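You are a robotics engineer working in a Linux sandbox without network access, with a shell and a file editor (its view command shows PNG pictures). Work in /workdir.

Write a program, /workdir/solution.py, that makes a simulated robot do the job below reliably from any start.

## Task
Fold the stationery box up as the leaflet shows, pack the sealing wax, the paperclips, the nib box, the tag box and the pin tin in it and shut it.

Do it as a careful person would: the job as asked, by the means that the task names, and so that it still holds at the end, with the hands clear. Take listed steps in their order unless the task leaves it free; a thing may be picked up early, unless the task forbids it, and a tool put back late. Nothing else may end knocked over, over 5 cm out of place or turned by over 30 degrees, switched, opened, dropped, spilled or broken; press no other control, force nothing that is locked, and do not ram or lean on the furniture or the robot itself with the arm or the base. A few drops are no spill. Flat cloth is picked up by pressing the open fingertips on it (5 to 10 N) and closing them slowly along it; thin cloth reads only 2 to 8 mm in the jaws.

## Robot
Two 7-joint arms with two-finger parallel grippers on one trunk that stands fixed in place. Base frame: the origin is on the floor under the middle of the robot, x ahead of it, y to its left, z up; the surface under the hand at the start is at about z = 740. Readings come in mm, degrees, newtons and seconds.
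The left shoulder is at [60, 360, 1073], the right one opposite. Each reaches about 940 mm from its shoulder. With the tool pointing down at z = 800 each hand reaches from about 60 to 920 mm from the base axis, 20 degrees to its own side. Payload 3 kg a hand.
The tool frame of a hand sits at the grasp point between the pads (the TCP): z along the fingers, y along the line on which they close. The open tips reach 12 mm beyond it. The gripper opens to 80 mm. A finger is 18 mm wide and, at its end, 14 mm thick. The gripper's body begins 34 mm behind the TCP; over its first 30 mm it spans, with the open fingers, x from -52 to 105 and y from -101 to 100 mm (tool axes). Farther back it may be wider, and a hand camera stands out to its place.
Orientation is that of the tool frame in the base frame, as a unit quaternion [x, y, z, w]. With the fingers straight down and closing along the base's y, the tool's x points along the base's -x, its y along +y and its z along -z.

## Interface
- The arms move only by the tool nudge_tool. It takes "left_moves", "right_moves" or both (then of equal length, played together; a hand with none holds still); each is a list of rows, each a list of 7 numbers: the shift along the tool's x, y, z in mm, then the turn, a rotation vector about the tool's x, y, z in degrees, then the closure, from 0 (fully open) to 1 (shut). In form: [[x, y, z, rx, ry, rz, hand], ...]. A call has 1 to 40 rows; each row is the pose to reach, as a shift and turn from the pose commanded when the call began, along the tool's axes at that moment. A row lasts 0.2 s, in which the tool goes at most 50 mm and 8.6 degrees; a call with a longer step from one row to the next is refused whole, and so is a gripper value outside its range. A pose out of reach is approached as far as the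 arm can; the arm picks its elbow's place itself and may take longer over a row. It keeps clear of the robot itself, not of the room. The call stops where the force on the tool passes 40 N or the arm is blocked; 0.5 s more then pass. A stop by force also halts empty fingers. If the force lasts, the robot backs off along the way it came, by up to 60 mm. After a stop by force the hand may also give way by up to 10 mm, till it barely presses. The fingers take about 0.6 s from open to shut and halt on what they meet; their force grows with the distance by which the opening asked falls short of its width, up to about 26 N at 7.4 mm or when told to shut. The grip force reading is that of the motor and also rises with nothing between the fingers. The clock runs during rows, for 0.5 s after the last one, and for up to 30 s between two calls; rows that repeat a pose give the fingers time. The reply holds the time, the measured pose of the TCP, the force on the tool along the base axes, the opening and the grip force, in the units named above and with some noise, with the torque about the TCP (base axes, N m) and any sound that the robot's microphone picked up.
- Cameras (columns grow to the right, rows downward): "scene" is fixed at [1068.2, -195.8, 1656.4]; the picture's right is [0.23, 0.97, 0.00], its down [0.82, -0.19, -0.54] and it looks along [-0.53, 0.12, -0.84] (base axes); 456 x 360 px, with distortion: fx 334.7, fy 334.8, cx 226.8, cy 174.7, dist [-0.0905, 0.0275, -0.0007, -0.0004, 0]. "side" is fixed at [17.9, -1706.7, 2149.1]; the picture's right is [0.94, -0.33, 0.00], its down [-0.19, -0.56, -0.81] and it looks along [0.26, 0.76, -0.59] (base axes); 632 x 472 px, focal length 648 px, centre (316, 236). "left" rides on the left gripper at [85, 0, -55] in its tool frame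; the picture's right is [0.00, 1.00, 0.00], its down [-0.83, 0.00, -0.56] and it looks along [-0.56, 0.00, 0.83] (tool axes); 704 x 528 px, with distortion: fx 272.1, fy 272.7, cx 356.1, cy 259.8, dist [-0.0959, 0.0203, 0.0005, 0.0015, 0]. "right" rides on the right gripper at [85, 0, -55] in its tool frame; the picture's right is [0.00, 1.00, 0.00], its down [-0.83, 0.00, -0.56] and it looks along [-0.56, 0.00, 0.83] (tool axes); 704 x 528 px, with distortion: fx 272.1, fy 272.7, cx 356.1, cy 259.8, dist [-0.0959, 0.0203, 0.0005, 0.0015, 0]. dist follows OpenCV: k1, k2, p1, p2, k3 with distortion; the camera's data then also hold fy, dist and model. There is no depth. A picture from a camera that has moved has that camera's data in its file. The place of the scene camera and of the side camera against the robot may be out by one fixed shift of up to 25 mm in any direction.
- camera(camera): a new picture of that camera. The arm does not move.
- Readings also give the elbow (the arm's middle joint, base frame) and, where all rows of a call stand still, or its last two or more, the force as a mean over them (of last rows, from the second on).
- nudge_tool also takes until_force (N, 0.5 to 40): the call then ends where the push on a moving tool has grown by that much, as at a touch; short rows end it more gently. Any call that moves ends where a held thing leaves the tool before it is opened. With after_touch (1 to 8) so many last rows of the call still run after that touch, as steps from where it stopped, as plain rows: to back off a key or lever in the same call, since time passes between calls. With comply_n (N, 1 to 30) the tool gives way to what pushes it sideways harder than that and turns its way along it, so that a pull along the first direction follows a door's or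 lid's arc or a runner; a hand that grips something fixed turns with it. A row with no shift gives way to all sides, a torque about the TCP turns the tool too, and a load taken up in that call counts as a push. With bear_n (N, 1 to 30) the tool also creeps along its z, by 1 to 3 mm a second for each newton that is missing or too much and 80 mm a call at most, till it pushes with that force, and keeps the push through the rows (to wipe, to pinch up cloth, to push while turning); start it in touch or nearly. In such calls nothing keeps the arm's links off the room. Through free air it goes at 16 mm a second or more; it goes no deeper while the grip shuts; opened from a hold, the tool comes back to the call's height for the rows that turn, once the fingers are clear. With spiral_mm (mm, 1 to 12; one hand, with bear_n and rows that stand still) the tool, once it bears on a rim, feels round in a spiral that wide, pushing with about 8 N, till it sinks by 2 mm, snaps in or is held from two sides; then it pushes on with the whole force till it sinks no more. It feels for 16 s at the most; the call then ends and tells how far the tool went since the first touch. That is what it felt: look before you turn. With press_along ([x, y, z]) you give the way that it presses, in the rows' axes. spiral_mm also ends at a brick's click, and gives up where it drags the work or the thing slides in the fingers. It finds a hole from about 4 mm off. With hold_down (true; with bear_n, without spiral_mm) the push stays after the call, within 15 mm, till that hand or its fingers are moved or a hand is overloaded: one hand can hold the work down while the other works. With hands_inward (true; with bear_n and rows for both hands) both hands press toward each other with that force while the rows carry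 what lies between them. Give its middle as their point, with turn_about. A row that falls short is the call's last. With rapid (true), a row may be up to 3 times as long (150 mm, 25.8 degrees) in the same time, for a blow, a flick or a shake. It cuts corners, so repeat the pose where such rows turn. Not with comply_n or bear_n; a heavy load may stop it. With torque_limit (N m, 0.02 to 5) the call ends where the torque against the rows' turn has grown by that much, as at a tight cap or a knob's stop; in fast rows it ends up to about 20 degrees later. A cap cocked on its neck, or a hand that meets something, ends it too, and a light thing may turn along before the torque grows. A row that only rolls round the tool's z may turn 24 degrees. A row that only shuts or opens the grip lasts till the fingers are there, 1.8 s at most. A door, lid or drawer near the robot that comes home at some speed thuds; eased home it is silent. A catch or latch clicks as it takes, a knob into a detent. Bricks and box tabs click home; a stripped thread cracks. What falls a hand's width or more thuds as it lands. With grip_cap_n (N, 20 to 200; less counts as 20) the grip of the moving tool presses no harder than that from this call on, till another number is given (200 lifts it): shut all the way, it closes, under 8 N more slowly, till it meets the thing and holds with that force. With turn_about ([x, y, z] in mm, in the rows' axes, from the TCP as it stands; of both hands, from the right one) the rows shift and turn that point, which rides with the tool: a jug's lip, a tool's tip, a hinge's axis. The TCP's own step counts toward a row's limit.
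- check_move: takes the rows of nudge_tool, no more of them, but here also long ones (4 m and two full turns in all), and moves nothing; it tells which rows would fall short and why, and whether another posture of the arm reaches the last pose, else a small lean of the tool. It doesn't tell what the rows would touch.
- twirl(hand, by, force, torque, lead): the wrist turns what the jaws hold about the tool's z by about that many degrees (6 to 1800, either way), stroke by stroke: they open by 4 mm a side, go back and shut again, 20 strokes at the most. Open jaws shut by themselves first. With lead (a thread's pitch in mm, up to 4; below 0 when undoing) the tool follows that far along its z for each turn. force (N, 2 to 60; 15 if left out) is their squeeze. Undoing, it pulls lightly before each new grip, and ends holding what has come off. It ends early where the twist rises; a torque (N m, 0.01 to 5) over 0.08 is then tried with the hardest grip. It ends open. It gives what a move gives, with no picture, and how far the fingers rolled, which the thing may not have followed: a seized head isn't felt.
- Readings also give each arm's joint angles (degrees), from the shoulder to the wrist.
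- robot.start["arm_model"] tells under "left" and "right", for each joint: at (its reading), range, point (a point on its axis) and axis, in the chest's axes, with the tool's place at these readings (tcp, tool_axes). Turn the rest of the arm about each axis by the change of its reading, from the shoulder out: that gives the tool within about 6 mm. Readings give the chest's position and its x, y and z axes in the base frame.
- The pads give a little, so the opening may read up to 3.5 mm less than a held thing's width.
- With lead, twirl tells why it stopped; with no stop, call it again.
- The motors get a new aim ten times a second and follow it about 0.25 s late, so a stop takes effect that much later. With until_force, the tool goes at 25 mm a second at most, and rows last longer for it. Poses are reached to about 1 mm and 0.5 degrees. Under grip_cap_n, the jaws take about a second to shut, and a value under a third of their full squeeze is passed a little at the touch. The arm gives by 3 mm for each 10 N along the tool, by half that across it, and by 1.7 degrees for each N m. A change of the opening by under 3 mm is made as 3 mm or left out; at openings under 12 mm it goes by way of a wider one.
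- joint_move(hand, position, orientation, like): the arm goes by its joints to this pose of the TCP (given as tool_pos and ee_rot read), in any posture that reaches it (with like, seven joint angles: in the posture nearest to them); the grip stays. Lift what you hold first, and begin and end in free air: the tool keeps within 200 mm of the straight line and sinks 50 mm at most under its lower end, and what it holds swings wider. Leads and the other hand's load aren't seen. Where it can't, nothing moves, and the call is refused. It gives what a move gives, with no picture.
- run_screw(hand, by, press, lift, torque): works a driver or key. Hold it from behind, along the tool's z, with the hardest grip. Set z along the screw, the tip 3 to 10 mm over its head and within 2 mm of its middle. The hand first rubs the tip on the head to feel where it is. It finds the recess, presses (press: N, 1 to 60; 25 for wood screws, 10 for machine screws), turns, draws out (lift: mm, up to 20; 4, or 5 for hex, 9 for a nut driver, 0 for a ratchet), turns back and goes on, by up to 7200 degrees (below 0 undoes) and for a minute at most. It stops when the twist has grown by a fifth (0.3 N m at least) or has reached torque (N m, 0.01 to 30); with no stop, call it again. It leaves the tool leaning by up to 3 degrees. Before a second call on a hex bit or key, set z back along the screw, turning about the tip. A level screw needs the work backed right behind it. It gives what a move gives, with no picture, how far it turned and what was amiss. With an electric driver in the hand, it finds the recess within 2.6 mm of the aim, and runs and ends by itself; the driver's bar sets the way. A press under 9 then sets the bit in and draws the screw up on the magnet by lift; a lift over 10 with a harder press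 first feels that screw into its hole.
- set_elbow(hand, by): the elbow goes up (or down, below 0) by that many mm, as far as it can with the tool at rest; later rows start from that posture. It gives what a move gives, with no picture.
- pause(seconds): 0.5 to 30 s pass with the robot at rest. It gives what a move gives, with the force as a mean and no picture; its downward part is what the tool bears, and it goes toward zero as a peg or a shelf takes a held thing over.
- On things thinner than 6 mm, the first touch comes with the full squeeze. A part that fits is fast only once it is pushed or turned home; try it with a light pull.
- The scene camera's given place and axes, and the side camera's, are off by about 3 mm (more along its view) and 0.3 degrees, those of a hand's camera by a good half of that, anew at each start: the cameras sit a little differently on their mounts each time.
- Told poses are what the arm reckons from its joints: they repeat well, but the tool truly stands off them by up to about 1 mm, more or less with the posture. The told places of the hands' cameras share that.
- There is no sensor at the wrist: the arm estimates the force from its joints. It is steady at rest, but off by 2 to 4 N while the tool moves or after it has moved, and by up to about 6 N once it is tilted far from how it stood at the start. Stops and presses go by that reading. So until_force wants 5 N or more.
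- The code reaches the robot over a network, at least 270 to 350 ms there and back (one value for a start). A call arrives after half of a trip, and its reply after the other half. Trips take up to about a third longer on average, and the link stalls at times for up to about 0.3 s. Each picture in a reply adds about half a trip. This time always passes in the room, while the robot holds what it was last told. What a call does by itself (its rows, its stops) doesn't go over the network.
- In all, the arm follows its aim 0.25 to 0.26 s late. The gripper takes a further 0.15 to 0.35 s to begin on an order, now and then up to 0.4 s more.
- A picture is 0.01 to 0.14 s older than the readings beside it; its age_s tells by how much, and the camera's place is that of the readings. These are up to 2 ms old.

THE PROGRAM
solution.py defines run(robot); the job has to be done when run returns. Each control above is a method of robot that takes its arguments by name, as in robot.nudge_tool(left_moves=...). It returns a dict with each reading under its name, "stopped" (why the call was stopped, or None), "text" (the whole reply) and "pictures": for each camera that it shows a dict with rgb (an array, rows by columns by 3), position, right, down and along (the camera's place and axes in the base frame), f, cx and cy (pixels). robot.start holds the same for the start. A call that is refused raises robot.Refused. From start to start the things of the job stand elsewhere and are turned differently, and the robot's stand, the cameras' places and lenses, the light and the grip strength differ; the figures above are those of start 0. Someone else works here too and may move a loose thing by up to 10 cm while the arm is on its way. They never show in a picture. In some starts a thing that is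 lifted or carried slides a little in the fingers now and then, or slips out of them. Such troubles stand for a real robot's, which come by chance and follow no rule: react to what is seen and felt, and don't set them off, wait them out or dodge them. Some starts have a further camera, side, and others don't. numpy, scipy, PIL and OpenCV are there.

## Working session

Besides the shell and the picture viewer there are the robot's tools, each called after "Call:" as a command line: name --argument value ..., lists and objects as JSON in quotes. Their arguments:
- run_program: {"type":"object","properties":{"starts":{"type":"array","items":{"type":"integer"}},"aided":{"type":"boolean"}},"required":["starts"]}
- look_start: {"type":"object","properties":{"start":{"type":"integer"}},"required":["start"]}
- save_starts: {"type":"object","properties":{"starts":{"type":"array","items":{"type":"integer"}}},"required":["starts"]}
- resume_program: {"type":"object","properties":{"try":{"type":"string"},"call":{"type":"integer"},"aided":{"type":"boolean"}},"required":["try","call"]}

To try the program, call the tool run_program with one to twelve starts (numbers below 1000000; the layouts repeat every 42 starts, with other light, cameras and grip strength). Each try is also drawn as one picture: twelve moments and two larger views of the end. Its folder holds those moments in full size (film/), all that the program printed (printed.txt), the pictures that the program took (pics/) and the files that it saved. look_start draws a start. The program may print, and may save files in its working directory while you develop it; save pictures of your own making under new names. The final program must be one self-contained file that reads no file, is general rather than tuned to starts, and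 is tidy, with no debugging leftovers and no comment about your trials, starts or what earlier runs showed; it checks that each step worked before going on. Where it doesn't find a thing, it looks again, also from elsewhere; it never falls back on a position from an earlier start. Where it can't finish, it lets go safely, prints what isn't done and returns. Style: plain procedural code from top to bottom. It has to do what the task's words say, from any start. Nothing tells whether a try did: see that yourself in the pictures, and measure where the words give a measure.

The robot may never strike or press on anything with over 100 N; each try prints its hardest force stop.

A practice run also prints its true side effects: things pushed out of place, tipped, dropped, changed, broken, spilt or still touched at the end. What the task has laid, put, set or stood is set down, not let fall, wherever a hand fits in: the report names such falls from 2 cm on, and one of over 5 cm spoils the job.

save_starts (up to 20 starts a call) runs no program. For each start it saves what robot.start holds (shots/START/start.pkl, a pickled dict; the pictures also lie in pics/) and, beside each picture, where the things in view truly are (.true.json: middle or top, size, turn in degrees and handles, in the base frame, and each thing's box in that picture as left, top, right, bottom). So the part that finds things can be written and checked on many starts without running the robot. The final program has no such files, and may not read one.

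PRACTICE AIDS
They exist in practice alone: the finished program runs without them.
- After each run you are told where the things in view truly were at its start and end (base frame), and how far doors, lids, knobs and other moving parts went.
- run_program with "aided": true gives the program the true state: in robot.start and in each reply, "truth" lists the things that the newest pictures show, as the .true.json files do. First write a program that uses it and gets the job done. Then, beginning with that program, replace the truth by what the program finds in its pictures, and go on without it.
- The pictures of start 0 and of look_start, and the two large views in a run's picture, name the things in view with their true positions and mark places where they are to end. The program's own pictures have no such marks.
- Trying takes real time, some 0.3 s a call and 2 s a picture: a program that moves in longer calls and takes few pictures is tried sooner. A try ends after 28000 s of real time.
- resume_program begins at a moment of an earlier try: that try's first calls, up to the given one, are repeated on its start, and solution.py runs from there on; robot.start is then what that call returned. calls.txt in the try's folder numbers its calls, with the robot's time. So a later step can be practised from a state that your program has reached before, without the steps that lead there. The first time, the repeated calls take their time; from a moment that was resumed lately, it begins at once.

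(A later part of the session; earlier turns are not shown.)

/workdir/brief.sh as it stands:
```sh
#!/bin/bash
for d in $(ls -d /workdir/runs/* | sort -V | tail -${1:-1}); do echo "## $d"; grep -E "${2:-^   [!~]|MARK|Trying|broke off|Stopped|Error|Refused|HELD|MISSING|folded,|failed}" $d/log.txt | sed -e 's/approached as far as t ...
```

Call:
run_program --starts '[2,126,127,129,130,131,137,138]' --aided true

```text
start 2: the program ran to its end; ended at 1077 s after 447 calls; force stops 0; side effects: none; picture: runs/094_start2/film.png
truly, at the start (base frame, mm): stationery box middle [592.0, 225.0, 741.0], turned 150.0 degrees; sealing wax middle [477.0, -208.0, 749.0], turned -53.0 degrees; stationery box inside top [592.0, 223.0, 743.0], turned 150.0 degrees; paperclips middle [641.0, -162.0, 750.0], turned 13.0 degrees; nib box middle [470.0, 564.0, 749.0], turned 7.0 degrees; tag box middle [613.0, 489.0, 749.0], turned -143.0 degrees; pin tin middle [534.0, -334.0, 750.0], turned -13.0 degrees; stationery box right front ear middle [542.0, 378.0, 741.0], turned to -0.0 degrees (shut 90.0, open 0.0); stationery box inner wall middle [672.0, 363.0, 741.0], turned to 0.0 degrees (shut 90.0, open 0.0); stationery box right side middle [488.0, 285.0, 741.0], turned to 0.0 degrees (shut 90.0, open 0.0); stationery box wall top middle [659.0, 340.0, 741.0], turned to -0.0 degrees (shut 90.0, open 0.0); stationery box front wall middle [645.0, 317.0, 741.0], turned to -0.0 degrees (shut 90.0, open 0.0); stationery box lid flap middle [441.0, -37.0, 741.0], turned to 0.0 degrees (shut 90.0, open 0.0); stationery box lid middle [489.0, 46.0, 741.0], turned to 0.0 degrees (shut 90.0, open 0.0); stationery box right lid wing middle [392.0, 99.0,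 741.0], turned to 0.0 degrees (shut 90.0, open 0.0); stationery box right back ear middle [435.0, 194.0, 741.0], turned to 0.0 degrees (shut 90.0, open 0.0)
truly, at the end (base frame, mm): stationery box middle [565.0, 71.0, 741.0], turned 179.0 degrees; sealing wax middle [527.0, 67.0, 752.0], turned 179.0 degrees; stationery box inside top [565.0, 69.0, 743.0], turned 179.0 degrees; paperclips middle [531.0, 112.0, 753.0], turned 0.0 degrees; nib box middle [526.0, 26.0, 752.0], turned 1.0 degrees; tag box middle [608.0, 42.0, 752.0], turned 90.0 degrees; pin tin middle [608.0, 108.0, 753.0], turned 26.0 degrees; stationery box wall top middle [565.0, 149.0, 790.0], turned to 79.9 degrees (shut 90.0, open 0.0); stationery box lid flap middle [565.0, 141.0, 776.0], turned to 88.8 degrees (shut 90.0, open 0.0); stationery box front wall middle [565.0, 153.0, 766.0], turned to 89.5 degrees (shut 90.0, open 0.0); stationery box inner wall middle [565.0, 146.0, 767.0], turned to 99.1 degrees (shut 90.0, open 0.0); stationery box right front ear middle [498.0, 150.0, 766.0], turned to 89.6 degrees (shut 90.0, open 0.0); stationery box left front ear middle [633.0, 149.0, 766.0], turned to 89.6 degrees (shut 90.0, open 0.0); stationery box lid middle [564.0, 63.0, 793.0], turned to 90.4 degrees (shut 90.0, open 0.0); stationery box right lid wing middle [473.0, 68.0, 774.0], turned to 90.1 degrees (shut 90.0, open 0.0); stationery box right side middle [468.0, 72.0, 766.0], turned to 90.0 degrees (shut 90.0, open 0.0)
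truly, parts that move: stationery box right front ear turns from 90 (shut) to 0 (open) degrees: -0 at the start, -27.1 to 148.3 on the way, 89.6 at the end; stationery box inner wall turns from 90 (shut) to 0 (open) degrees: 0 at the start, 0 to 111.6 on the way, 99.1 at the end; stationery box right side turns from 90 (shut) to 0 (open) degrees: 0 at the start, 0 to 147.7 on the way, 90 at the end; stationery box wall top turns from 90 (shut) to 0 (open) degrees: -0 at the start, -0.1 to 97.4 on the way, 79.9 at the end; stationery box front wall turns from 90 (shut) to 0 (open) degrees: -0 at the start, -0 to 90.5 on the way, 89.5 at the end; stationery box lid flap turns from 90 (shut) to 0 (open) degrees: 0 at the start, 0 to 136.5 on the way, 88.8 at the end; stationery box lid turns from 90 (shut) to 0 (open) degrees: 0 at the start, 0 to 91.9 on the way, 90.4 at the end; stationery box right lid wing turns from 90 (shut) to 0 (open) degrees: 0 at the start, 0 to 155.5 on the way, 90.1 at the end

start 126: the program ran to its end; ended at 1099 s after 479 calls; force stops 0; side effects: none; picture: runs/094_start126/film.png
truly, at the start (base frame, mm): stationery box middle [556.0, -35.0, 741.0], turned -8.0 degrees; sealing wax middle [571.0, -381.0, 749.0], turned -118.0 degrees; stationery box inside top [556.0, -33.0, 743.0], turned -8.0 degrees; paperclips middle [728.0, -227.0, 750.0], turned -100.0 degrees; nib box middle [554.0, 385.0, 749.0], turned 87.0 degrees; tag box middle [782.0, 302.0, 749.0], turned -51.0 degrees; pin tin middle [695.0, -416.0, 750.0], turned -120.0 degrees; stationery box left lid wing middle [477.0, 188.0, 741.0], turned to 0.0 degrees (shut 90.0, open 0.0); stationery box inner wall middle [532.0, -193.0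, 741.0], turned to 0.0 degrees (shut 90.0, open 0.0); stationery box wall top middle [536.0, -166.0, 741.0], turned to -0.0 degrees (shut 90.0, open 0.0); stationery box lid middle [586.0, 169.0, 741.0], turned to 0.0 degrees (shut 90.0, open 0.0); stationery box lid flap middle [599.0, 264.0, 741.0], turned to 0.0 degrees (shut 90.0, open 0.0); stationery box front wall middle [540.0, -139.0, 741.0], turned to -0.0 degrees (shut 90.0, open 0.0); stationery box left back ear middle [452.0, 87.0, 741.0], turned to 0.0 degrees (shut 90.0, open 0.0); stationery box left front ear middle [421.0, -124.0, 741.0], turned to -0.0 degrees (shut 90.0, open 0.0); stationery box back wall middle [571.0, 70.0, 741.0], turned to -0.0 degrees (shut 90.0, open 0.0)
truly, at the end (base frame, mm): stationery box middle [565.0, -73.0, 741.0], turned 3.0 degrees; sealing wax middle [529.0, -75.0, 752.0], turned -177.0 degrees; stationery box inside top [565.0, -72.0, 743.0], turned 3.0 degrees; paperclips middle [529.0, -29.0, 753.0], turned 3.0 degrees; nib box middle [532.0, -118.0, 752.0], turned 3.0 degrees; tag box middle [612.0, -96.0, 752.0], turned -88.0 degrees; pin tin middle [606.0, -31.0, 753.0], turned -76.0 degrees; stationery box wall top middle [569.0, -152.0, 790.0], turned to 79.8 degrees (shut 90.0, open 0.0); stationery box lid flap middle [568.0, -144.0, 772.0], turned to 87.8 degrees (shut 90.0, open 0.0); stationery box front wall middle [569.0, -155.0, 766.0], turned to 89.5 degrees (shut 90.0, open 0.0); stationery box inner wall middle [569.0, -148.0, 767.0], turned to 99.2 degrees (shut 90.0, open 0.0); stationery box left front ear middle [502.0, -155.0, 766.0], turned to 89.6 degrees (shut 90.0, open 0.0); stationery box right front ear middle [636.0, -149.0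, 766.0], turned to 89.6 degrees (shut 90.0, open 0.0); stationery box lid middle [565.0, -66.0, 791.0], turned to 91.7 degrees (shut 90.0, open 0.0); stationery box left lid wing middle [473.0, -74.0, 772.0], turned to 89.8 degrees (shut 90.0, open 0.0); stationery box left side middle [469.0, -78.0, 766.0], turned to 89.9 degrees (shut 90.0, open 0.0)
truly, parts that move: stationery box left lid wing turns from 90 (shut) to 0 (open) degrees: 0 at the start, 0 to 158.8 on the way, 89.8 at the end; stationery box inner wall turns from 90 (shut) to 0 (open) degrees: 0 at the start, -0.4 to 113 on the way, 99.2 at the end; stationery box wall top turns from 90 (shut) to 0 (open) degrees: -0 at the start, -0.5 to 97.4 on the way, 79.8 at the end; stationery box lid turns from 90 (shut) to 0 (open) degrees: 0 at the start, 0 to 92 on the way, 91.7 at the end; stationery box lid flap turns from 90 (shut) to 0 (open) degrees: 0 at the start, 0 to 134 on the way, 87.8 at the end; stationery box front wall turns from 90 (shut) to 0 (open) degrees: -0 at the start, -0 to 90.5 on the way, 89.5 at the end; stationery box left back ear turns from 90 (shut) to 0 (open) degrees: 0 at the start, -27.9 to 144.2 on the way, 85.7 at the end; stationery box left front ear turns from 90 (shut) to 0 (open) degrees: -0 at the start, -23.5 to 147.8 on the way, 89.6 at the end

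start 127: the program ran to its end; ended at 1202 s after 533 calls; force stops 0; side effects: none; picture: runs/094_start127/film.png
truly, at the start (base frame, mm): stationery box middle [680.0, 249.0, 741.0], turned 123.0 degrees; sealing wax middle [653.0, -180.0, 749.0], turned -36.0 degrees; stationery box inside top [679.0, 249.0, 743.0], turned 123.0 degrees; paperclips middle [541.0, -265.0, 750.0], turned 150.0 degrees; nib box middle [599.0, 535.0, 749.0], turned -177.0 degrees; tag box middle [812.0, 535.0, 749.0], turned -45.0 degrees; pin tin middle [738.0, -334.0, 750.0], turned 60.0 degrees; stationery box right back ear middle [526.0, 293.0, 741.0], turned to 0.0 degrees (shut 90.0, open 0.0); stationery box right lid wing middle [444.0, 228.0, 741.0], turned to 0.0 degrees (shut 90.0, open 0.0); stationery box lid middle [507.0, 137.0, 741.0], turned to -0.0 degrees (shut 90.0, open 0.0); stationery box back wall middle [592.0, 192.0, 741.0], turned to -0.0 degrees (shut 90.0, open 0.0); stationery box right side middle [614.0, 351.0, 741.0], turned to 0.0 degrees (shut 90.0, open 0.0); stationery box lid flap middle [427.0, 84.0, 741.0], turned to -0.0 degrees (shut 90.0, open 0.0); stationery box left lid wing middle [565.0, 43.0, 741.0], turned to 0.0 degrees (shut 90.0, open 0.0); stationery box right front ear middle [704.0, 409.0, 741.0], turned to -0.0 degrees (shut 90.0, open 0.0); stationery box left back ear middle [658.0, 91.0, 741.0], turned to 0.0 degrees (shut 90.0, open 0.0)
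truly, at the end (base frame, mm): stationery box middle [613.0, 71.0, 741.0], turned 180.0 degrees; sealing wax middle [576.0, 65.0, 752.0], turned -1.0 degrees; stationery box inside top [613.0, 69.0, 743.0], turned 180.0 degrees; paperclips middle [579.0, 111.0, 753.0], turned 180.0 degrees; nib box middle [575.0, 22.0, 752.0], turned 179.0 degrees; tag box middle [656.0, 41.0, 752.0], turned -90.0 degrees; pin tin middle [654.0, 108.0, 753.0], turned 58.0 degrees; stationery box wall top middle [613.0, 150.0, 790.0], turned to 80.1 degrees (shut 90.0, open 0.0); stationery box right front ear middle [546.0, 150.0, 766.0], turned to 89.6 degrees (shut 90.0, open 0.0); stationery box lid flap middle [613.0, 141.0, 774.0], turned to 88.2 degrees (shut 90.0, open 0.0); stationery box front wall middle [613.0, 153.0, 766.0], turned to 89.5 degrees (shut 90.0, open 0.0); stationery box inner wall middle [613.0, 146.0, 767.0], turned to 98.9 degrees (shut 90.0, open 0.0); stationery box lid middle [613.0, 64.0, 791.0], turned to 91.2 degrees (shut 90.0, open 0.0); stationery box right lid wing middle [521.0, 68.0, 773.0], turned to 90.4 degrees (shut 90.0, open 0.0); stationery box right side middle [516.0, 72.0, 766.0], turned to 89.7 degrees (shut 90.0, open 0.0); stationery box left front ear middle [681.0, 149.0, 766.0], turned to 89.6 degrees (shut 90.0, open 0.0)
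truly, parts that move: stationery box right back ear turns from 90 (shut) to 0 (open) degrees: 0 at the start, -31.6 to 146.2 on the way, 85.8 at the end; stationery box right lid wing turns from 90 (shut) to 0 (open) degrees: 0 at the start, 0 to 160.4 on the way, 90.4 at the end; stationery box lid turns from 90 (shut) to 0 (open) degrees: -0 at the start, -0 to 92 on the way, 91.2 at the end; stationery box back wall turns from 90 (shut) to 0 (open) degrees: -0 at the start, -1.3 to 90.6 on the way, 87.3 at the end; stationery box right side turns from 90 (shut) to 0 (open) degrees: 0 at the start, 0 to 147.5 on the way, 89.7 at the end; stationery box lid flap turns from 90 (shut) to 0 (open) degrees: -0 at the start, -0 to 133.8 on the way, 88.2 at the end; stationery box left lid wing turns from 90 (shut) to 0 (open) degrees: 0 at the start, 0 to 159.5 on the way, 93.8 at the end; stationery box right front ear turns from 90 (shut) to 0 (open) degrees: -0 at the start, -26.6 to 148.4 on the way, 89.6 at the end

start 129: the program ran to its end; ended at 1125 s after 489 calls; force stops 0; side effects: none; picture: runs/094_start129/film.png
truly, at the start (base frame, mm): stationery box middle [676.0, 169.0, 741.0], turned 29.0 degrees; sealing wax middle [701.0, -332.0, 749.0], turned 177.0 degrees; stationery box inside top [675.0, 170.0, 743.0], turned 29.0 degrees; paperclips middle [773.0, -80.0, 750.0], turned -127.0 degrees; nib box middle [646.0, 643.0, 749.0], turned 86.0 degrees; tag box middle [772.0, 431.0, 749.0], turned -64.0 degrees; pin tin middle [783.0, -214.0, 750.0], turned 59.0 degrees; stationery box lid flap middle [529.0, 433.0, 741.0], turned to 0.0 degrees (shut 90.0, open 0.0); stationery box lid middle [576.0, 349.0, 741.0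], turned to 0.0 degrees (shut 90.0, open 0.0); stationery box left lid wing middle [478.0, 298.0, 741.0], turned to 0.0 degrees (shut 90.0, open 0.0); stationery box left front ear middle [623.0, 16.0, 741.0], turned to -0.0 degrees (shut 90.0, open 0.0); stationery box right lid wing middle [671.0, 405.0, 741.0], turned to 0.0 degrees (shut 90.0, open 0.0); stationery box back wall middle [625.0, 261.0, 741.0], turned to -0.0 degrees (shut 90.0, open 0.0); stationery box left back ear middle [520.0, 202.0, 741.0], turned to 0.0 degrees (shut 90.0, open 0.0); stationery box inner wall middle [754.0, 29.0, 741.0], turned to 0.0 degrees (shut 90.0, open 0.0); stationery box right back ear middle [730.0, 319.0, 741.0], turned to 0.0 degrees (shut 90.0, open 0.0)
truly, at the end (base frame, mm): stationery box middle [649.0, -68.0, 741.0], turned 4.0 degrees; sealing wax middle [612.0, -72.0, 752.0], turned -176.0 degrees; stationery box inside top [649.0, -66.0, 743.0], turned 4.0 degrees; paperclips middle [611.0, -26.0, 753.0], turned 4.0 degrees; nib box middle [617.0, -114.0, 752.0], turned 4.0 degrees; tag box middle [697.0, -90.0, 752.0], turned -86.0 degrees; pin tin middle [688.0, -24.0, 753.0], turned 113.0 degrees; stationery box left front ear middle [588.0, -151.0, 766.0], turned to 89.6 degrees (shut 90.0, open 0.0); stationery box wall top middle [655.0, -146.0, 790.0], turned to 80.1 degrees (shut 90.0, open 0.0); stationery box front wall middle [655.0, -149.0, 766.0], turned to 89.5 degrees (shut 90.0, open 0.0); stationery box inner wall middle [655.0, -142.0, 767.0], turned to 98.9 degrees (shut 90.0, open 0.0); stationery box lid flap middle [654.0, -138.0, 763.0], turned to 86.7 degrees (shut 90.0, open 0.0); stationery box left side middle [553.0,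 -74.0, 766.0], turned to 90.0 degrees (shut 90.0, open 0.0); stationery box left lid wing middle [557.0, -71.0, 768.0], turned to 89.7 degrees (shut 90.0, open 0.0); stationery box lid middle [649.0, -62.0, 786.0], turned to 93.3 degrees (shut 90.0, open 0.0); stationery box right front ear middle [722.0, -141.0, 766.0], turned to 89.6 degrees (shut 90.0, open 0.0)
truly, parts that move: stationery box lid flap turns from 90 (shut) to 0 (open) degrees: 0 at the start, 0 to 135.2 on the way, 86.7 at the end; stationery box lid turns from 90 (shut) to 0 (open) degrees: 0 at the start, 0 to 93.3 on the way, 93.3 at the end; stationery box left lid wing turns from 90 (shut) to 0 (open) degrees: 0 at the start, 0 to 159.9 on the way, 89.7 at the end; stationery box left front ear turns from 90 (shut) to 0 (open) degrees: -0 at the start, -23.7 to 149.7 on the way, 89.6 at the end; stationery box right lid wing turns from 90 (shut) to 0 (open) degrees: 0 at the start, 0 to 157.5 on the way, 92.5 at the end; stationery box back wall turns from 90 (shut) to 0 (open) degrees: -0 at the start, -0.1 to 90.5 on the way, 89.1 at the end; stationery box left back ear turns from 90 (shut) to 0 (open) degrees: 0 at the start, -27.9 to 145.1 on the way, 85.8 at the end; stationery box inner wall turns from 90 (shut) to 0 (open) degrees: 0 at the start, -0.6 to 109.5 on the way, 98.9 at the end

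start 130: the program ran to its end; ended at 1054 s after 444 calls; force stops 0; side effects: none; picture: runs/094_start130/film.png
truly, at the start (base frame, mm): stationery box middle [555.0, -100.0, 741.0], turned -10.0 degrees; sealing wax middle [614.0, -404.0, 749.0], turned 78.0 degrees; stationery box inside top [555.0, -98.0, 743.0], turned -10.0 degrees; paperclips middle [508.0, -334.0, 750.0], turned -104.0 degrees; nib box middle [540.0, 356.0, 749.0], turned -110.0 degrees; tag box middle [705.0, 324.0, 749.0], turned 107.0 degrees; pin tin middle [679.0, -314.0, 750.0], turned 120.0 degrees; stationery box inner wall middle [527.0, -258.0, 741.0], turned to 0.0 degrees (shut 90.0, open 0.0); stationery box wall top middle [532.0, -231.0, 741.0], turned to -0.0 degrees (shut 90.0, open 0.0); stationery box left lid wing middle [483.0, 125.0, 741.0], turned to 0.0 degrees (shut 90.0, open 0.0); stationery box front wall middle [537.0, -204.0, 741.0], turned to -0.0 degrees (shut 90.0, open 0.0); stationery box lid middle [591.0, 103.0, 741.0], turned to 0.0 degrees (shut 90.0, open 0.0); stationery box left back ear middle [455.0, 25.0, 741.0], turned to 0.0 degrees (shut 90.0, open 0.0); stationery box back wall middle [574.0, 4.0, 741.0], turned to -0.0 degrees (shut 90.0, open 0.0); stationery box lid flap middle [608.0, 198.0, 741.0], turned to 0.0 degrees (shut 90.0, open 0.0); stationery box left front ear middle [418.0, -185.0, 741.0], turned to -0.0 degrees (shut 90.0, open 0.0)
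truly, at the end (base frame, mm): stationery box middle [574.0, -67.0, 741.0], turned -3.0 degrees; stationery box inside top [574.0, -65.0, 743.0], turned -3.0 degrees; paperclips middle [542.0, -20.0, 753.0], turned -2.0 degrees; nib box middle [535.0, -109.0, 752.0], turned 177.0 degrees; tag box middle [617.0, -95.0, 752.0], turned 87.0 degrees; stationery box wall top middle [570.0, -145.0, 790.0], turned to 79.9 degrees (shut 90.0, open 0.0); stationery box front wall middle [570.0, -148.0, 766.0], turned to 89.5 degrees (shut 90.0, open 0.0); stationery box inner wall middle [570.0, -141.0, 767.0], turned to 99.1 degrees (shut 90.0, open 0.0); stationery box left front ear middle [503.0, -142.0, 766.0], turned to 89.6 degrees (shut 90.0, open 0.0); stationery box lid flap middle [570.0, -137.0, 766.0], turned to 85.9 degrees (shut 90.0, open 0.0); stationery box right front ear middle [637.0, -148.0, 766.0], turned to 89.6 degrees (shut 90.0, open 0.0); stationery box lid middle [574.0, -59.0, 788.0], turned to 93.9 degrees (shut 90.0, open 0.0); stationery box left lid wing middle [482.0, -58.0, 769.0], turned to 89.6 degrees (shut 90.0, open 0.0); stationery box left side middle [477.0, -62.0, 766.0], turned to 89.9 degrees (shut 90.0, open 0.0); stationery box right lid wing middle [665.0, -67.0, 769.0], turned to 93.1 degrees (shut 90.0, open 0.0); stationery box right side middle [670.0, -71.0, 766.0], turned to 89.6 degrees (shut 90.0, open 0.0)
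truly, parts that move: stationery box inner wall turns from 90 (shut) to 0 (open) degrees: 0 at the start, 0 to 111.9 on the way, 99.1 at the end; stationery box wall top turns from 90 (shut) to 0 (open) degrees: -0 at the start, -0.1 to 98.5 on the way, 79.9 at the end; stationery box left lid wing turns from 90 (shut) to 0 (open) degrees: 0 at the start, 0 to 156.3 on the way, 89.6 at the end; stationery box front wall turns from 90 (shut) to 0 (open) degrees: -0 at the start, -0 to 90.6 on the way, 89.5 at the end; stationery box lid turns from 90 (shut) to 0 (open) degrees: 0 at the start, -1.2 to 93.9 on the way, 93.9 at the end; stationery box left back ear turns from 90 (shut) to 0 (open) degrees: 0 at the start, -28.7 to 145.8 on the way, 85.8 at the end; stationery box back wall turns from 90 (shut) to 0 (open) degrees: -0 at the start, -0.5 to 90.2 on the way, 87.5 at the end; stationery box lid flap turns from 90 (shut) to 0 (open) degrees: 0 at the start, 0 to 135.3 on the way, 85.9 at the end

start 131: the program ran to its end; ended at 1213 s after 526 calls; force stops 0; side effects: none; picture: runs/094_start131/film.png
truly, at the start (base frame, mm): stationery box middle [574.0, 23.0, 741.0], turned 18.0 degrees; sealing wax middle [609.0, -234.0, 749.0], turned -37.0 degrees; stationery box inside top [574.0, 24.0, 743.0], turned 18.0 degrees; paperclips middle [748.0, -189.0, 750.0], turned -106.0 degrees; nib box middle [440.0, 445.0, 749.0], turned 111.0 degrees; tag box middle [634.0, 399.0, 749.0], turned 85.0 degrees; pin tin middle [488.0, -332.0, 750.0], turned -88.0 degrees; stationery box lid middle [510.0, 219.0, 741.0], turned to 0.0 degrees (shut 90.0, open 0.0); stationery box inner wall middle [624.0, -129.0, 741.0], turned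 to 0.0 degrees (shut 90.0, open 0.0); stationery box left lid wing middle [404.0, 187.0, 741.0], turned to 0.0 degrees (shut 90.0, open 0.0); stationery box wall top middle [616.0, -104.0, 741.0], turned to -0.0 degrees (shut 90.0, open 0.0); stationery box lid flap middle [480.0, 310.0, 741.0], turned to 0.0 degrees (shut 90.0, open 0.0); stationery box back wall middle [541.0, 123.0, 741.0], turned to -0.0 degrees (shut 90.0, open 0.0); stationery box left front ear middle [493.0, -117.0, 741.0], turned to -0.0 degrees (shut 90.0, open 0.0); stationery box front wall middle [607.0, -78.0, 741.0], turned to -0.0 degrees (shut 90.0, open 0.0); stationery box right lid wing middle [614.0, 256.0, 741.0], turned to 0.0 degrees (shut 90.0, open 0.0)
truly, at the end (base frame, mm): stationery box middle [579.0, -74.0, 741.0], turned -1.0 degrees; sealing wax middle [542.0, -74.0, 752.0], turned -1.0 degrees; stationery box inside top [579.0, -72.0, 743.0], turned -1.0 degrees; paperclips middle [546.0, -29.0, 753.0], turned -1.0 degrees; nib box middle [543.0, -117.0, 752.0], turned -1.0 degrees; tag box middle [623.0, -101.0, 752.0], turned 89.0 degrees; pin tin middle [624.0, -34.0, 753.0], turned -46.0 degrees; stationery box wall top middle [577.0, -153.0, 790.0], turned to 79.7 degrees (shut 90.0, open 0.0); stationery box lid flap middle [578.0, -144.0, 772.0], turned to 87.7 degrees (shut 90.0, open 0.0); stationery box front wall middle [577.0, -156.0, 766.0], turned to 89.5 degrees (shut 90.0, open 0.0); stationery box left front ear middle [510.0, -151.0, 766.0], turned to 89.6 degrees (shut 90.0, open 0.0); stationery box inner wall middle [577.0, -149.0, 767.0], turned to 99.3 degrees (shut 90.0, open 0.0); stationery box right front ear middle [645.0, -154.0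, 766.0], turned to 89.6 degrees (shut 90.0, open 0.0); stationery box lid middle [579.0, -67.0, 791.0], turned to 91.8 degrees (shut 90.0, open 0.0); stationery box left lid wing middle [487.0, -68.0, 772.0], turned to 89.5 degrees (shut 90.0, open 0.0); stationery box left side middle [482.0, -72.0, 766.0], turned to 90.0 degrees (shut 90.0, open 0.0)
truly, parts that move: stationery box lid turns from 90 (shut) to 0 (open) degrees: 0 at the start, -0.3 to 92 on the way, 91.8 at the end; stationery box inner wall turns from 90 (shut) to 0 (open) degrees: 0 at the start, 0 to 113 on the way, 99.3 at the end; stationery box left lid wing turns from 90 (shut) to 0 (open) degrees: 0 at the start, 0 to 155.8 on the way, 89.5 at the end; stationery box wall top turns from 90 (shut) to 0 (open) degrees: -0 at the start, -0.1 to 97.2 on the way, 79.7 at the end; stationery box lid flap turns from 90 (shut) to 0 (open) degrees: 0 at the start, 0 to 135.3 on the way, 87.7 at the end; stationery box back wall turns from 90 (shut) to 0 (open) degrees: -0 at the start, -0.4 to 90.6 on the way, 87.3 at the end; stationery box left front ear turns from 90 (shut) to 0 (open) degrees: -0 at the start, -25.5 to 145.8 on the way, 89.6 at the end; stationery box front wall turns from 90 (shut) to 0 (open) degrees: -0 at the start, -0 to 90.5 on the way, 89.5 at the end

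start 137: the program ran to its end; ended at 1020 s after 414 calls; force stops 0; side effects: none; picture: runs/094_start137/film.png
truly, at the start (base frame, mm): stationery box middle [593.0, 110.0, 741.0], turned -176.0 degrees; sealing wax middle [515.0, -329.0, 749.0], turned -157.0 degrees; stationery box inside top [593.0, 108.0, 743.0], turned -176.0 degrees; paperclips middle [788.0, -395.0, 750.0], turned 52.0 degrees; nib box middle [614.0, 436.0, 749.0], turned 82.0 degrees; tag box middle [709.0, 383.0, 749.0], turned 21.0 degrees; pin tin middle [635.0, -430.0, 750.0], turned 154.0 degrees; stationery box right lid wing middle [496.0, -106.0, 741.0], turned to 0.0 degrees (shut 90.0, open 0.0); stationery box lid flap middle [612.0, -192.0, 741.0], turned to 0.0 degrees (shut 90.0, open 0.0); stationery box wall top middle [584.0, 243.0, 741.0], turned to -0.0 degrees (shut 90.0, open 0.0); stationery box inner wall middle [583.0, 270.0, 741.0], turned to 0.0 degrees (shut 90.0, open 0.0); stationery box front wall middle [586.0, 215.0, 741.0], turned to -0.0 degrees (shut 90.0, open 0.0); stationery box lid middle [606.0, -96.0, 741.0], turned to 0.0 degrees (shut 90.0, open 0.0); stationery box left front ear middle [706.0, 225.0, 741.0], turned to -0.0 degrees (shut 90.0, open 0.0); stationery box right front ear middle [466.0, 209.0, 741.0], turned to -0.0 degrees (shut 90.0, open 0.0); stationery box right back ear middle [479.0, -3.0, 741.0], turned to 0.0 degrees (shut 90.0, open 0.0)
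truly, at the end (base frame, mm): stationery box middle [580.0, 64.0, 741.0], turned -178.0 degrees; sealing wax middle [544.0, 59.0, 752.0], turned -179.0 degrees; stationery box inside top [580.0, 62.0, 743.0], turned -178.0 degrees; paperclips middle [545.0, 104.0, 753.0], turned -178.0 degrees; nib box middle [546.0, 18.0, 752.0], turned 3.0 degrees; tag box middle [626.0, 38.0, 752.0], turned -88.0 degrees; stationery box wall top middle [578.0, 143.0, 790.0], turned to 79.9 degrees (shut 90.0, open 0.0); stationery box lid flap middle [578.0, 134.0, 776.0], turned to 88.8 degrees (shut 90.0, open 0.0); stationery box front wall middle [578.0, 146.0, 766.0], turned to 89.5 degrees (shut 90.0, open 0.0); stationery box right front ear middle [511.0, 141.0, 765.0], turned to 89.6 degrees (shut 90.0, open 0.0); stationery box inner wall middle [578.0, 139.0, 767.0], turned to 99.1 degrees (shut 90.0, open 0.0); stationery box left front ear middle [646.0, 144.0, 766.0], turned to 89.6 degrees (shut 90.0, open 0.0); stationery box lid middle [580.0, 57.0, 793.0], turned to 90.3 degrees (shut 90.0, open 0.0); stationery box right lid wing middle [488.0, 58.0, 774.0], turned to 89.9 degrees (shut 90.0, open 0.0); stationery box right side middle [484.0, 62.0, 766.0], turned to 90.2 degrees (shut 90.0, open 0.0); stationery box left lid wing middle [671.0, 63.0, 775.0], turned to 94.6 degrees (shut 90.0, open 0.0)
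truly, parts that move: stationery box right lid wing turns from 90 (shut) to 0 (open) degrees: 0 at the start, 0 to 157.7 on the way, 89.9 at the end; stationery box lid flap turns from 90 (shut) to 0 (open) degrees: 0 at the start, 0 to 135.2 on the way, 88.8 at the end; stationery box wall top turns from 90 (shut) to 0 (open) degrees: -0 at the start, -0.1 to 97.4 on the way, 79.9 at the end; stationery box inner wall turns from 90 (shut) to 0 (open) degrees: 0 at the start, -0.5 to 111.2 on the way, 99.1 at the end; stationery box front wall turns from 90 (shut) to 0 (open) degrees: -0 at the start, -0 to 90.6 on the way, 89.5 at the end; stationery box lid turns from 90 (shut) to 0 (open) degrees: 0 at the start, 0 to 91.9 on the way, 90.3 at the end; stationery box left front ear turns from 90 (shut) to 0 (open) degrees: -0 at the start, -32.9 to 148.2 on the way, 89.6 at the end; stationery box right front ear turns from 90 (shut) to 0 (open) degrees: -0 at the start, -25.4 to 145.7 on the way, 89.6 at the end

start 138: the program ran to its end; ended at 1035 s after 433 calls; force stops 0; side effects: none; picture: runs/094_start138/film.png
truly, at the start (base frame, mm): stationery box middle [602.0, -35.0, 741.0], turned 25.0 degrees; sealing wax middle [653.0, -352.0, 749.0], turned -84.0 degrees; stationery box inside top [601.0, -34.0, 743.0], turned 25.0 degrees; paperclips middle [451.0, -242.0, 750.0], turned -28.0 degrees; nib box middle [741.0, 333.0, 749.0], turned -87.0 degrees; tag box middle [657.0, 363.0, 749.0], turned 70.0 degrees; pin tin middle [465.0, -340.0, 750.0], turned 112.0 degrees; stationery box right lid wing middle [612.0, 201.0, 741.0], turned to 0.0 degrees (shut 90.0, open 0.0); stationery box right back ear middle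 [665.0, 111.0, 741.0], turned to 0.0 degrees (shut 90.0, open 0.0); stationery box lid middle [513.0, 151.0, 741.0], turned to -0.0 degrees (shut 90.0, open 0.0); stationery box left front ear middle [539.0, -184.0, 741.0], turned to -0.0 degrees (shut 90.0, open 0.0); stationery box lid flap middle [472.0, 238.0, 741.0], turned to 0.0 degrees (shut 90.0, open 0.0); stationery box back wall middle [556.0, 60.0, 741.0], turned to -0.0 degrees (shut 90.0, open 0.0); stationery box inner wall middle [670.0, -180.0, 741.0], turned to -0.0 degrees (shut 90.0, open 0.0); stationery box wall top middle [658.0, -156.0, 741.0], turned to -0.0 degrees (shut 90.0, open 0.0); stationery box right side middle [711.0, 16.0, 741.0], turned to 0.0 degrees (shut 90.0, open 0.0)
truly, at the end (base frame, mm): stationery box middle [576.0, -72.0, 741.0], turned -7.0 degrees; sealing wax middle [540.0, -69.0, 752.0], turned 173.0 degrees; stationery box inside top [576.0, -71.0, 743.0], turned -7.0 degrees; paperclips middle [548.0, -24.0, 753.0], turned -7.0 degrees; nib box middle [536.0, -111.0, 752.0], turned 173.0 degrees; tag box middle [618.0, -102.0, 752.0], turned 84.0 degrees; pin tin middle [622.0, -37.0, 753.0], turned 145.0 degrees; stationery box wall top middle [567.0, -150.0, 790.0], turned to 79.8 degrees (shut 90.0, open 0.0); stationery box lid flap middle [568.0, -142.0, 774.0], turned to 88.1 degrees (shut 90.0, open 0.0); stationery box front wall middle [566.0, -154.0, 766.0], turned to 89.5 degrees (shut 90.0, open 0.0); stationery box inner wall middle [567.0, -147.0, 767.0], turned to 99.2 degrees (shut 90.0, open 0.0); stationery box left front ear middle [500.0, -142.0, 766.0], turned to 89.6 degrees (shut 90.0, open 0.0); stationery box right front ear middle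 [634.0, -158.0, 766.0], turned to 89.6 degrees (shut 90.0, open 0.0); stationery box lid middle [577.0, -65.0, 791.0], turned to 91.3 degrees (shut 90.0, open 0.0); stationery box left lid wing middle [485.0, -58.0, 773.0], turned to 90.3 degrees (shut 90.0, open 0.0); stationery box left side middle [480.0, -61.0, 766.0], turned to 89.9 degrees (shut 90.0, open 0.0)
truly, parts that move: stationery box right lid wing turns from 90 (shut) to 0 (open) degrees: 0 at the start, 0 to 157.6 on the way, 92.7 at the end; stationery box right back ear turns from 90 (shut) to 0 (open) degrees: 0 at the start, -36.3 to 149.3 on the way, 87.2 at the end; stationery box lid turns from 90 (shut) to 0 (open) degrees: -0 at the start, -0 to 92 on the way, 91.3 at the end; stationery box left front ear turns from 90 (shut) to 0 (open) degrees: -0 at the start, -25.9 to 145.7 on the way, 89.6 at the end; stationery box lid flap turns from 90 (shut) to 0 (open) degrees: 0 at the start, 0 to 136.5 on the way, 88.1 at the end; stationery box back wall turns from 90 (shut) to 0 (open) degrees: -0 at the start, -1.6 to 90.5 on the way, 87.3 at the end; stationery box inner wall turns from 90 (shut) to 0 (open) degrees: -0 at the start, -0 to 113 on the way, 99.2 at the end; stationery box wall top turns from 90 (shut) to 0 (open) degrees: -0 at the start, -0.1 to 97.6 on the way, 79.8 at the end
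```

```bash
cd /workdir && ./brief.sh 8 '^   ! .*(leant|limit|left the|blocked)|broke off|Stopped|Error|MISSING|failed|folded,'
```

```text
## /workdir/runs/094_start2
   ! 219 ['stopped in row 1 (left hand): the held thing left the tool
The box is folded, packed and shut.

## /workdir/runs/094_start126
The box is folded, packed and shut.

## /workdir/runs/094_start127
The box is folded, packed and shut.

## /workdir/runs/094_start129
   ! 259 ['stopped in row 1 (right hand): the held thing left the tool
The box is folded, packed and shut.

## /workdir/runs/094_start130
A step broke off: the nib box is not square in the fingers.
The box is folded, packed and shut.

## /workdir/runs/094_start131
   ! 19 ['stopped in row 11 (right hand): the held thing left the tool
A step broke off: stopped in row 11 (right hand): the held thing left the tool
   ! 350 ['heard: thud', 'stopped in row 16 (left hand): the held thing left the tool
A step broke off: stopped in row 16 (left hand): the held thing left the tool
   ! 385 ['stopped in row 5 (right hand): the held thing left the tool
A step broke off: stopped in row 5 (right hand): the held thing left the tool
A step broke off: the nib box has moved.
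The box is folded, packed and shut.

## /workdir/runs/094_start137
A step broke off: the pin tin has moved.
   ! 301 ['heard: thud', 'stopped in row 18 (right hand): the held thing left the tool
A step broke off: stopped in row 18 (right hand): the held thing left the tool
The box is folded, packed and shut.

## /workdir/runs/094_start138
The box is folded, packed and shut.
```

```bash
cd /workdir; cp -r src src_094; grep -c click runs/094*/log.txt; grep -h click runs/094*/log.txt | cut -c1-80; for s in 2 129; do tail -22 runs/094_start$s/log.txt | cut -c1-190; done
```

```text
runs/094_start126/log.txt:1
runs/094_start127/log.txt:1
runs/094_start129/log.txt:1
runs/094_start130/log.txt:1
runs/094_start131/log.txt:1
runs/094_start137/log.txt:1
runs/094_start138/log.txt:1
runs/094_start2/log.txt:1
   ! 255 ['heard: click, click']
   ! 247 ['heard: click, click']
   ! 265 ['heard: click, click']
   ! 204 ['heard: click, click']
   ! 242 ['heard: click, click']
   ! 165 ['heard: click, click']
   ! 208 ['heard: click, click']
   ! 227 ['heard: click, click']
LOOK 425 564.5 70.3 -180.7 ERR 0.6 0.1 -0.1 0.6s
  426 1017s shut_lid>pinch |l [96.5 -45.9 68.3] F[ 0  1 -2] w23 | 
  427 1019s shut_lid>pinch |l [96.7 -45.9 32.9] F[-1  0 -2] w23 | 
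  428 1022s pinch>set_width |l [96.7 -46.0 33.1] F[-1  0 -1] w3 g24 | 
  429 1024s attempt>shut_lid |r [-0.6 267.7 66.2] F[-1  2  1] | 
  430 1032s attempt>shut_lid |r [-1.0 5.3 150.2] F[-3  3  1] | 564.2 70.8 179.3 lid=39
  431 1034s shut_lid>set_width |l [96.7 -46.2 33.1] F[-1  0 -1] w24 g0 | 
  432 1038s attempt>shut_lid |l [-0.6 -150.2 85.0] F[ 0  1 -3] | 
  433 1043s attempt>shut_lid |r [-1.7 1.1 79.0] F[-2 -1  2] | back=90 lid=72
LOOK 435 565.7 70.3 -180.8 back=78 lid=63 ERR 1.6 -0.4 -0.2 back=-12 lid=-9 0.8s
  436 1046s attempt>shut_lid |l [0.2 -94.5 79.1] F[ 0 -1 -3] |r [-0.8 0.9 78.5] F[-3 -1  2] | 
  437 1049s attempt>shut_lid |l [-0.5 -72.7 71.4] F[ 0 -1 -2] | flap=110
  438 1052s attempt>shut_lid |l [-1.3 -79.4 52.4] F[ 0 -2  2] |r [-1.4 -2.7 66.0] F[-2  2  2] | lid=82 flap=99
  439 1054s attempt>shut_lid |l [-0.1 -99.7 65.4] F[ 1  2 -5] | flap=95
  440 1057s attempt>shut_lid |r [-1.3 -5.0 51.2] F[ 5  4 23] | lid=92 flap=88
  441 1063s shut_lid>wait |l [0.1 -99.7 65.8] F[ 1  1 -4] |r [-1.5 -5.1 51.2] F[ 4  4 23] | 
  442 1066s attempt>shut_lid |r [-1.4 -4.6 59.4] F[-2  0 -1] | back=87 lid=90
  443 1071s shut_box>go_home |l [27.0 -159.9 253.0] F[ 0  0 -2] w80 |r [21.1 301.0 253.3] F[-2  0 -1] w80 | 
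  444 1072s shut_box>go_home |l [27.0 -159.8 252.9] F[ 0  0 -2] w80 |r [21.2 300.7 253.2] F[-1  0 -1] w80 | 
  445 1076s shut_box>wait |l [27.0 -159.8 252.9] F[ 0  0 -2] w80 |r [21.2 300.7 253.2] F[-1  0 -1] w80 | 
LOOK 447 563.8 71.2 -180.6 back=87 lid=90 ERR -0.8 0.3 -0.1 lid=-1 0.6s
The box is folded, packed and shut.
LOOK 467 648.1 -66.5 4.3 ERR -0.1 -0.2 0.3 0.7s
  468 1066s shut_lid>pinch |r [-95.9 -46.4 67.9] F[ 2 -1 -2] w23 | 
  469 1068s shut_lid>pinch |r [-95.8 -46.3 33.5] F[-1 -1 -2] w23 | 
  470 1071s pinch>set_width |r [-96.0 -46.4 33.5] F[-1 -2 -1] w3 g24 | 
  471 1072s attempt>shut_lid |l [-0.3 267.3 66.2] F[-1  0  2] | 
  472 1081s attempt>shut_lid |l [-0.7 4.8 150.6] F[-1  2  1] | lid=39
  473 1083s shut_lid>set_width |r [-95.9 -46.6 33.5] F[-1  0 -2] w24 g0 | 
  474 1086s attempt>shut_lid |r [0.5 -150.4 85.5] F[ 1 -2 -3] | 
  475 1091s attempt>shut_lid |l [-0.4 1.1 78.4] F[-1 -1  3] | back=90 lid=72
LOOK 477 649.3 -67.5 4.6 back=91 lid=70 ERR 0.7 -0.7 0.6 back=1 lid=-1 0.8s
  478 1095s attempt>shut_lid |l [-0.7 0.4 78.9] F[-2  1  2] |r [0.1 -95.0 79.5] F[ 3 -4 -1] | 649.2 -67.8 4.0
  479 1097s attempt>shut_lid |r [1.0 -73.1 71.1] F[ 1 -5 -4] | flap=108
  480 1100s attempt>shut_lid |l [-0.1 -2.6 66.0] F[0 2 3] |r [1.5 -79.9 52.6] F[ 1 -4  1] | lid=83 flap=94
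  481 1102s attempt>shut_lid |r [0.5 -100.3 66.1] F[ 1 -1 -2] | 
  482 1105s attempt>shut_lid |l [-0.2 -5.5 50.8] F[-6  4 21] | lid=92 flap=88
  483 1111s shut_lid>wait |l [-0.0 -5.6 50.8] F[-5  4 21] |r [0.2 -100.1 66.5] F[ 1 -1 -2] | 
  484 1113s attempt>shut_lid |l [0.0 -4.6 59.3] F[-1  1  0] | flap=87
  485 1119s shut_box>go_home |l [-85.7 305.3 252.3] F[0 0 1] w80 |r [-120.4 -153.6 252.5] F[ 2  1 -1] w80 | 
  486 1120s shut_box>go_home |l [-85.8 305.2 252.3] F[0 0 0] w80 |r [-120.4 -153.5 252.6] F[ 2  1 -1] w80 | 
  487 1124s shut_box>wait |l [-85.9 305.2 252.3] F[0 0 0] w80 |r [-120.4 -153.5 252.6] F[ 2  1 -1] w80 | 
LOOK 489 650.0 -68.9 4.1 back=89 lid=88 ERR 0.7 -1.1 0.2 lid=-5 0.7s
The box is folded, packed and shut.
```

View /workdir/runs/094_start2/film.png

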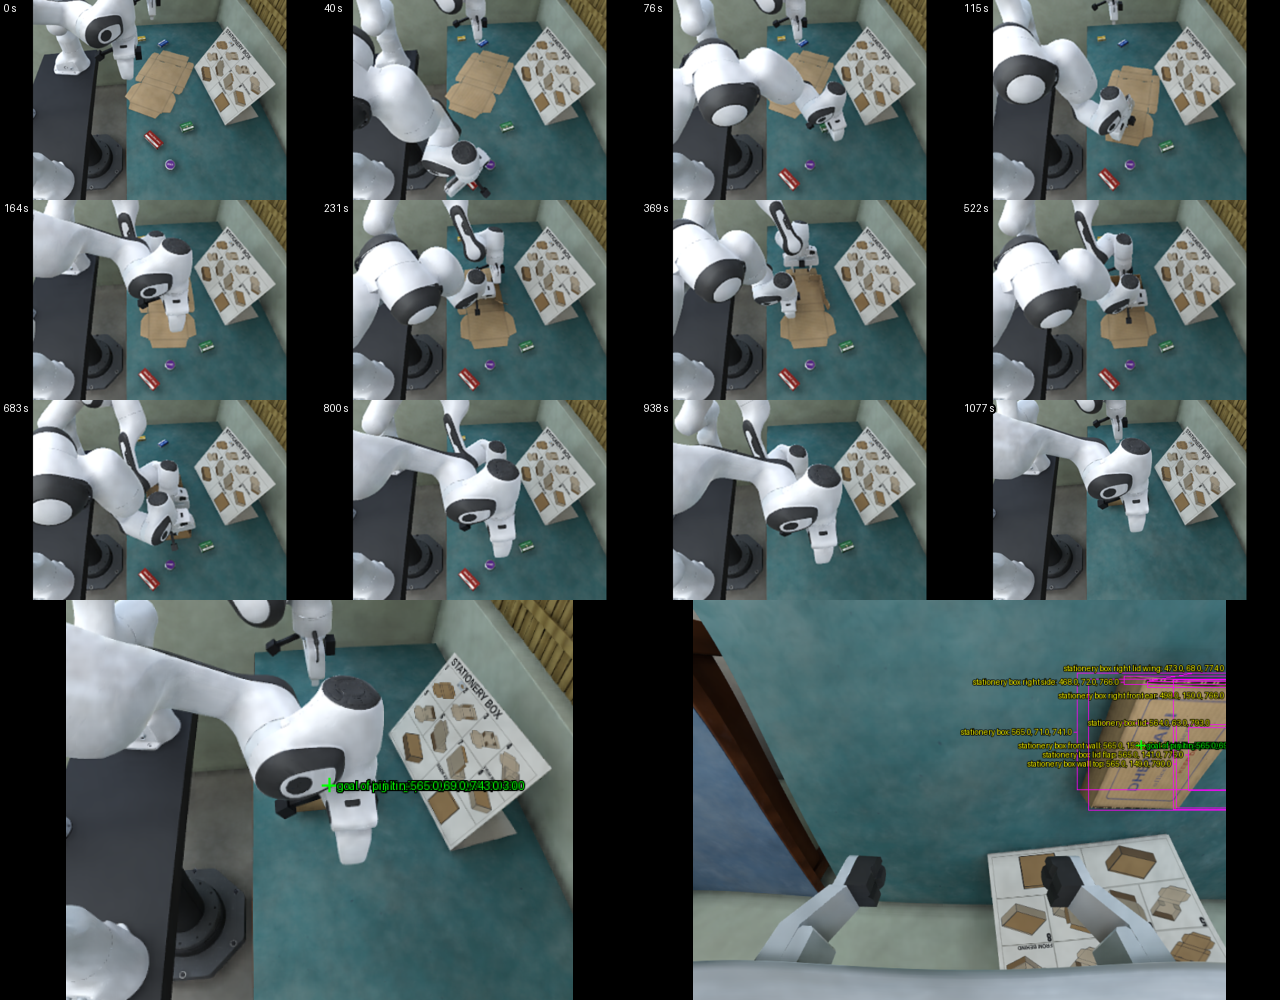

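```bash
cd /workdir; ls pics | head -50
```

```text
a.png
b.png
lay0.png
lay1.png
leaf5.png
m0.png
m1.png
m10.png
m11.png
m12.png
m2.png
m3.png
m5.png
m6.png
m7.png
m8.png
m9.png
```

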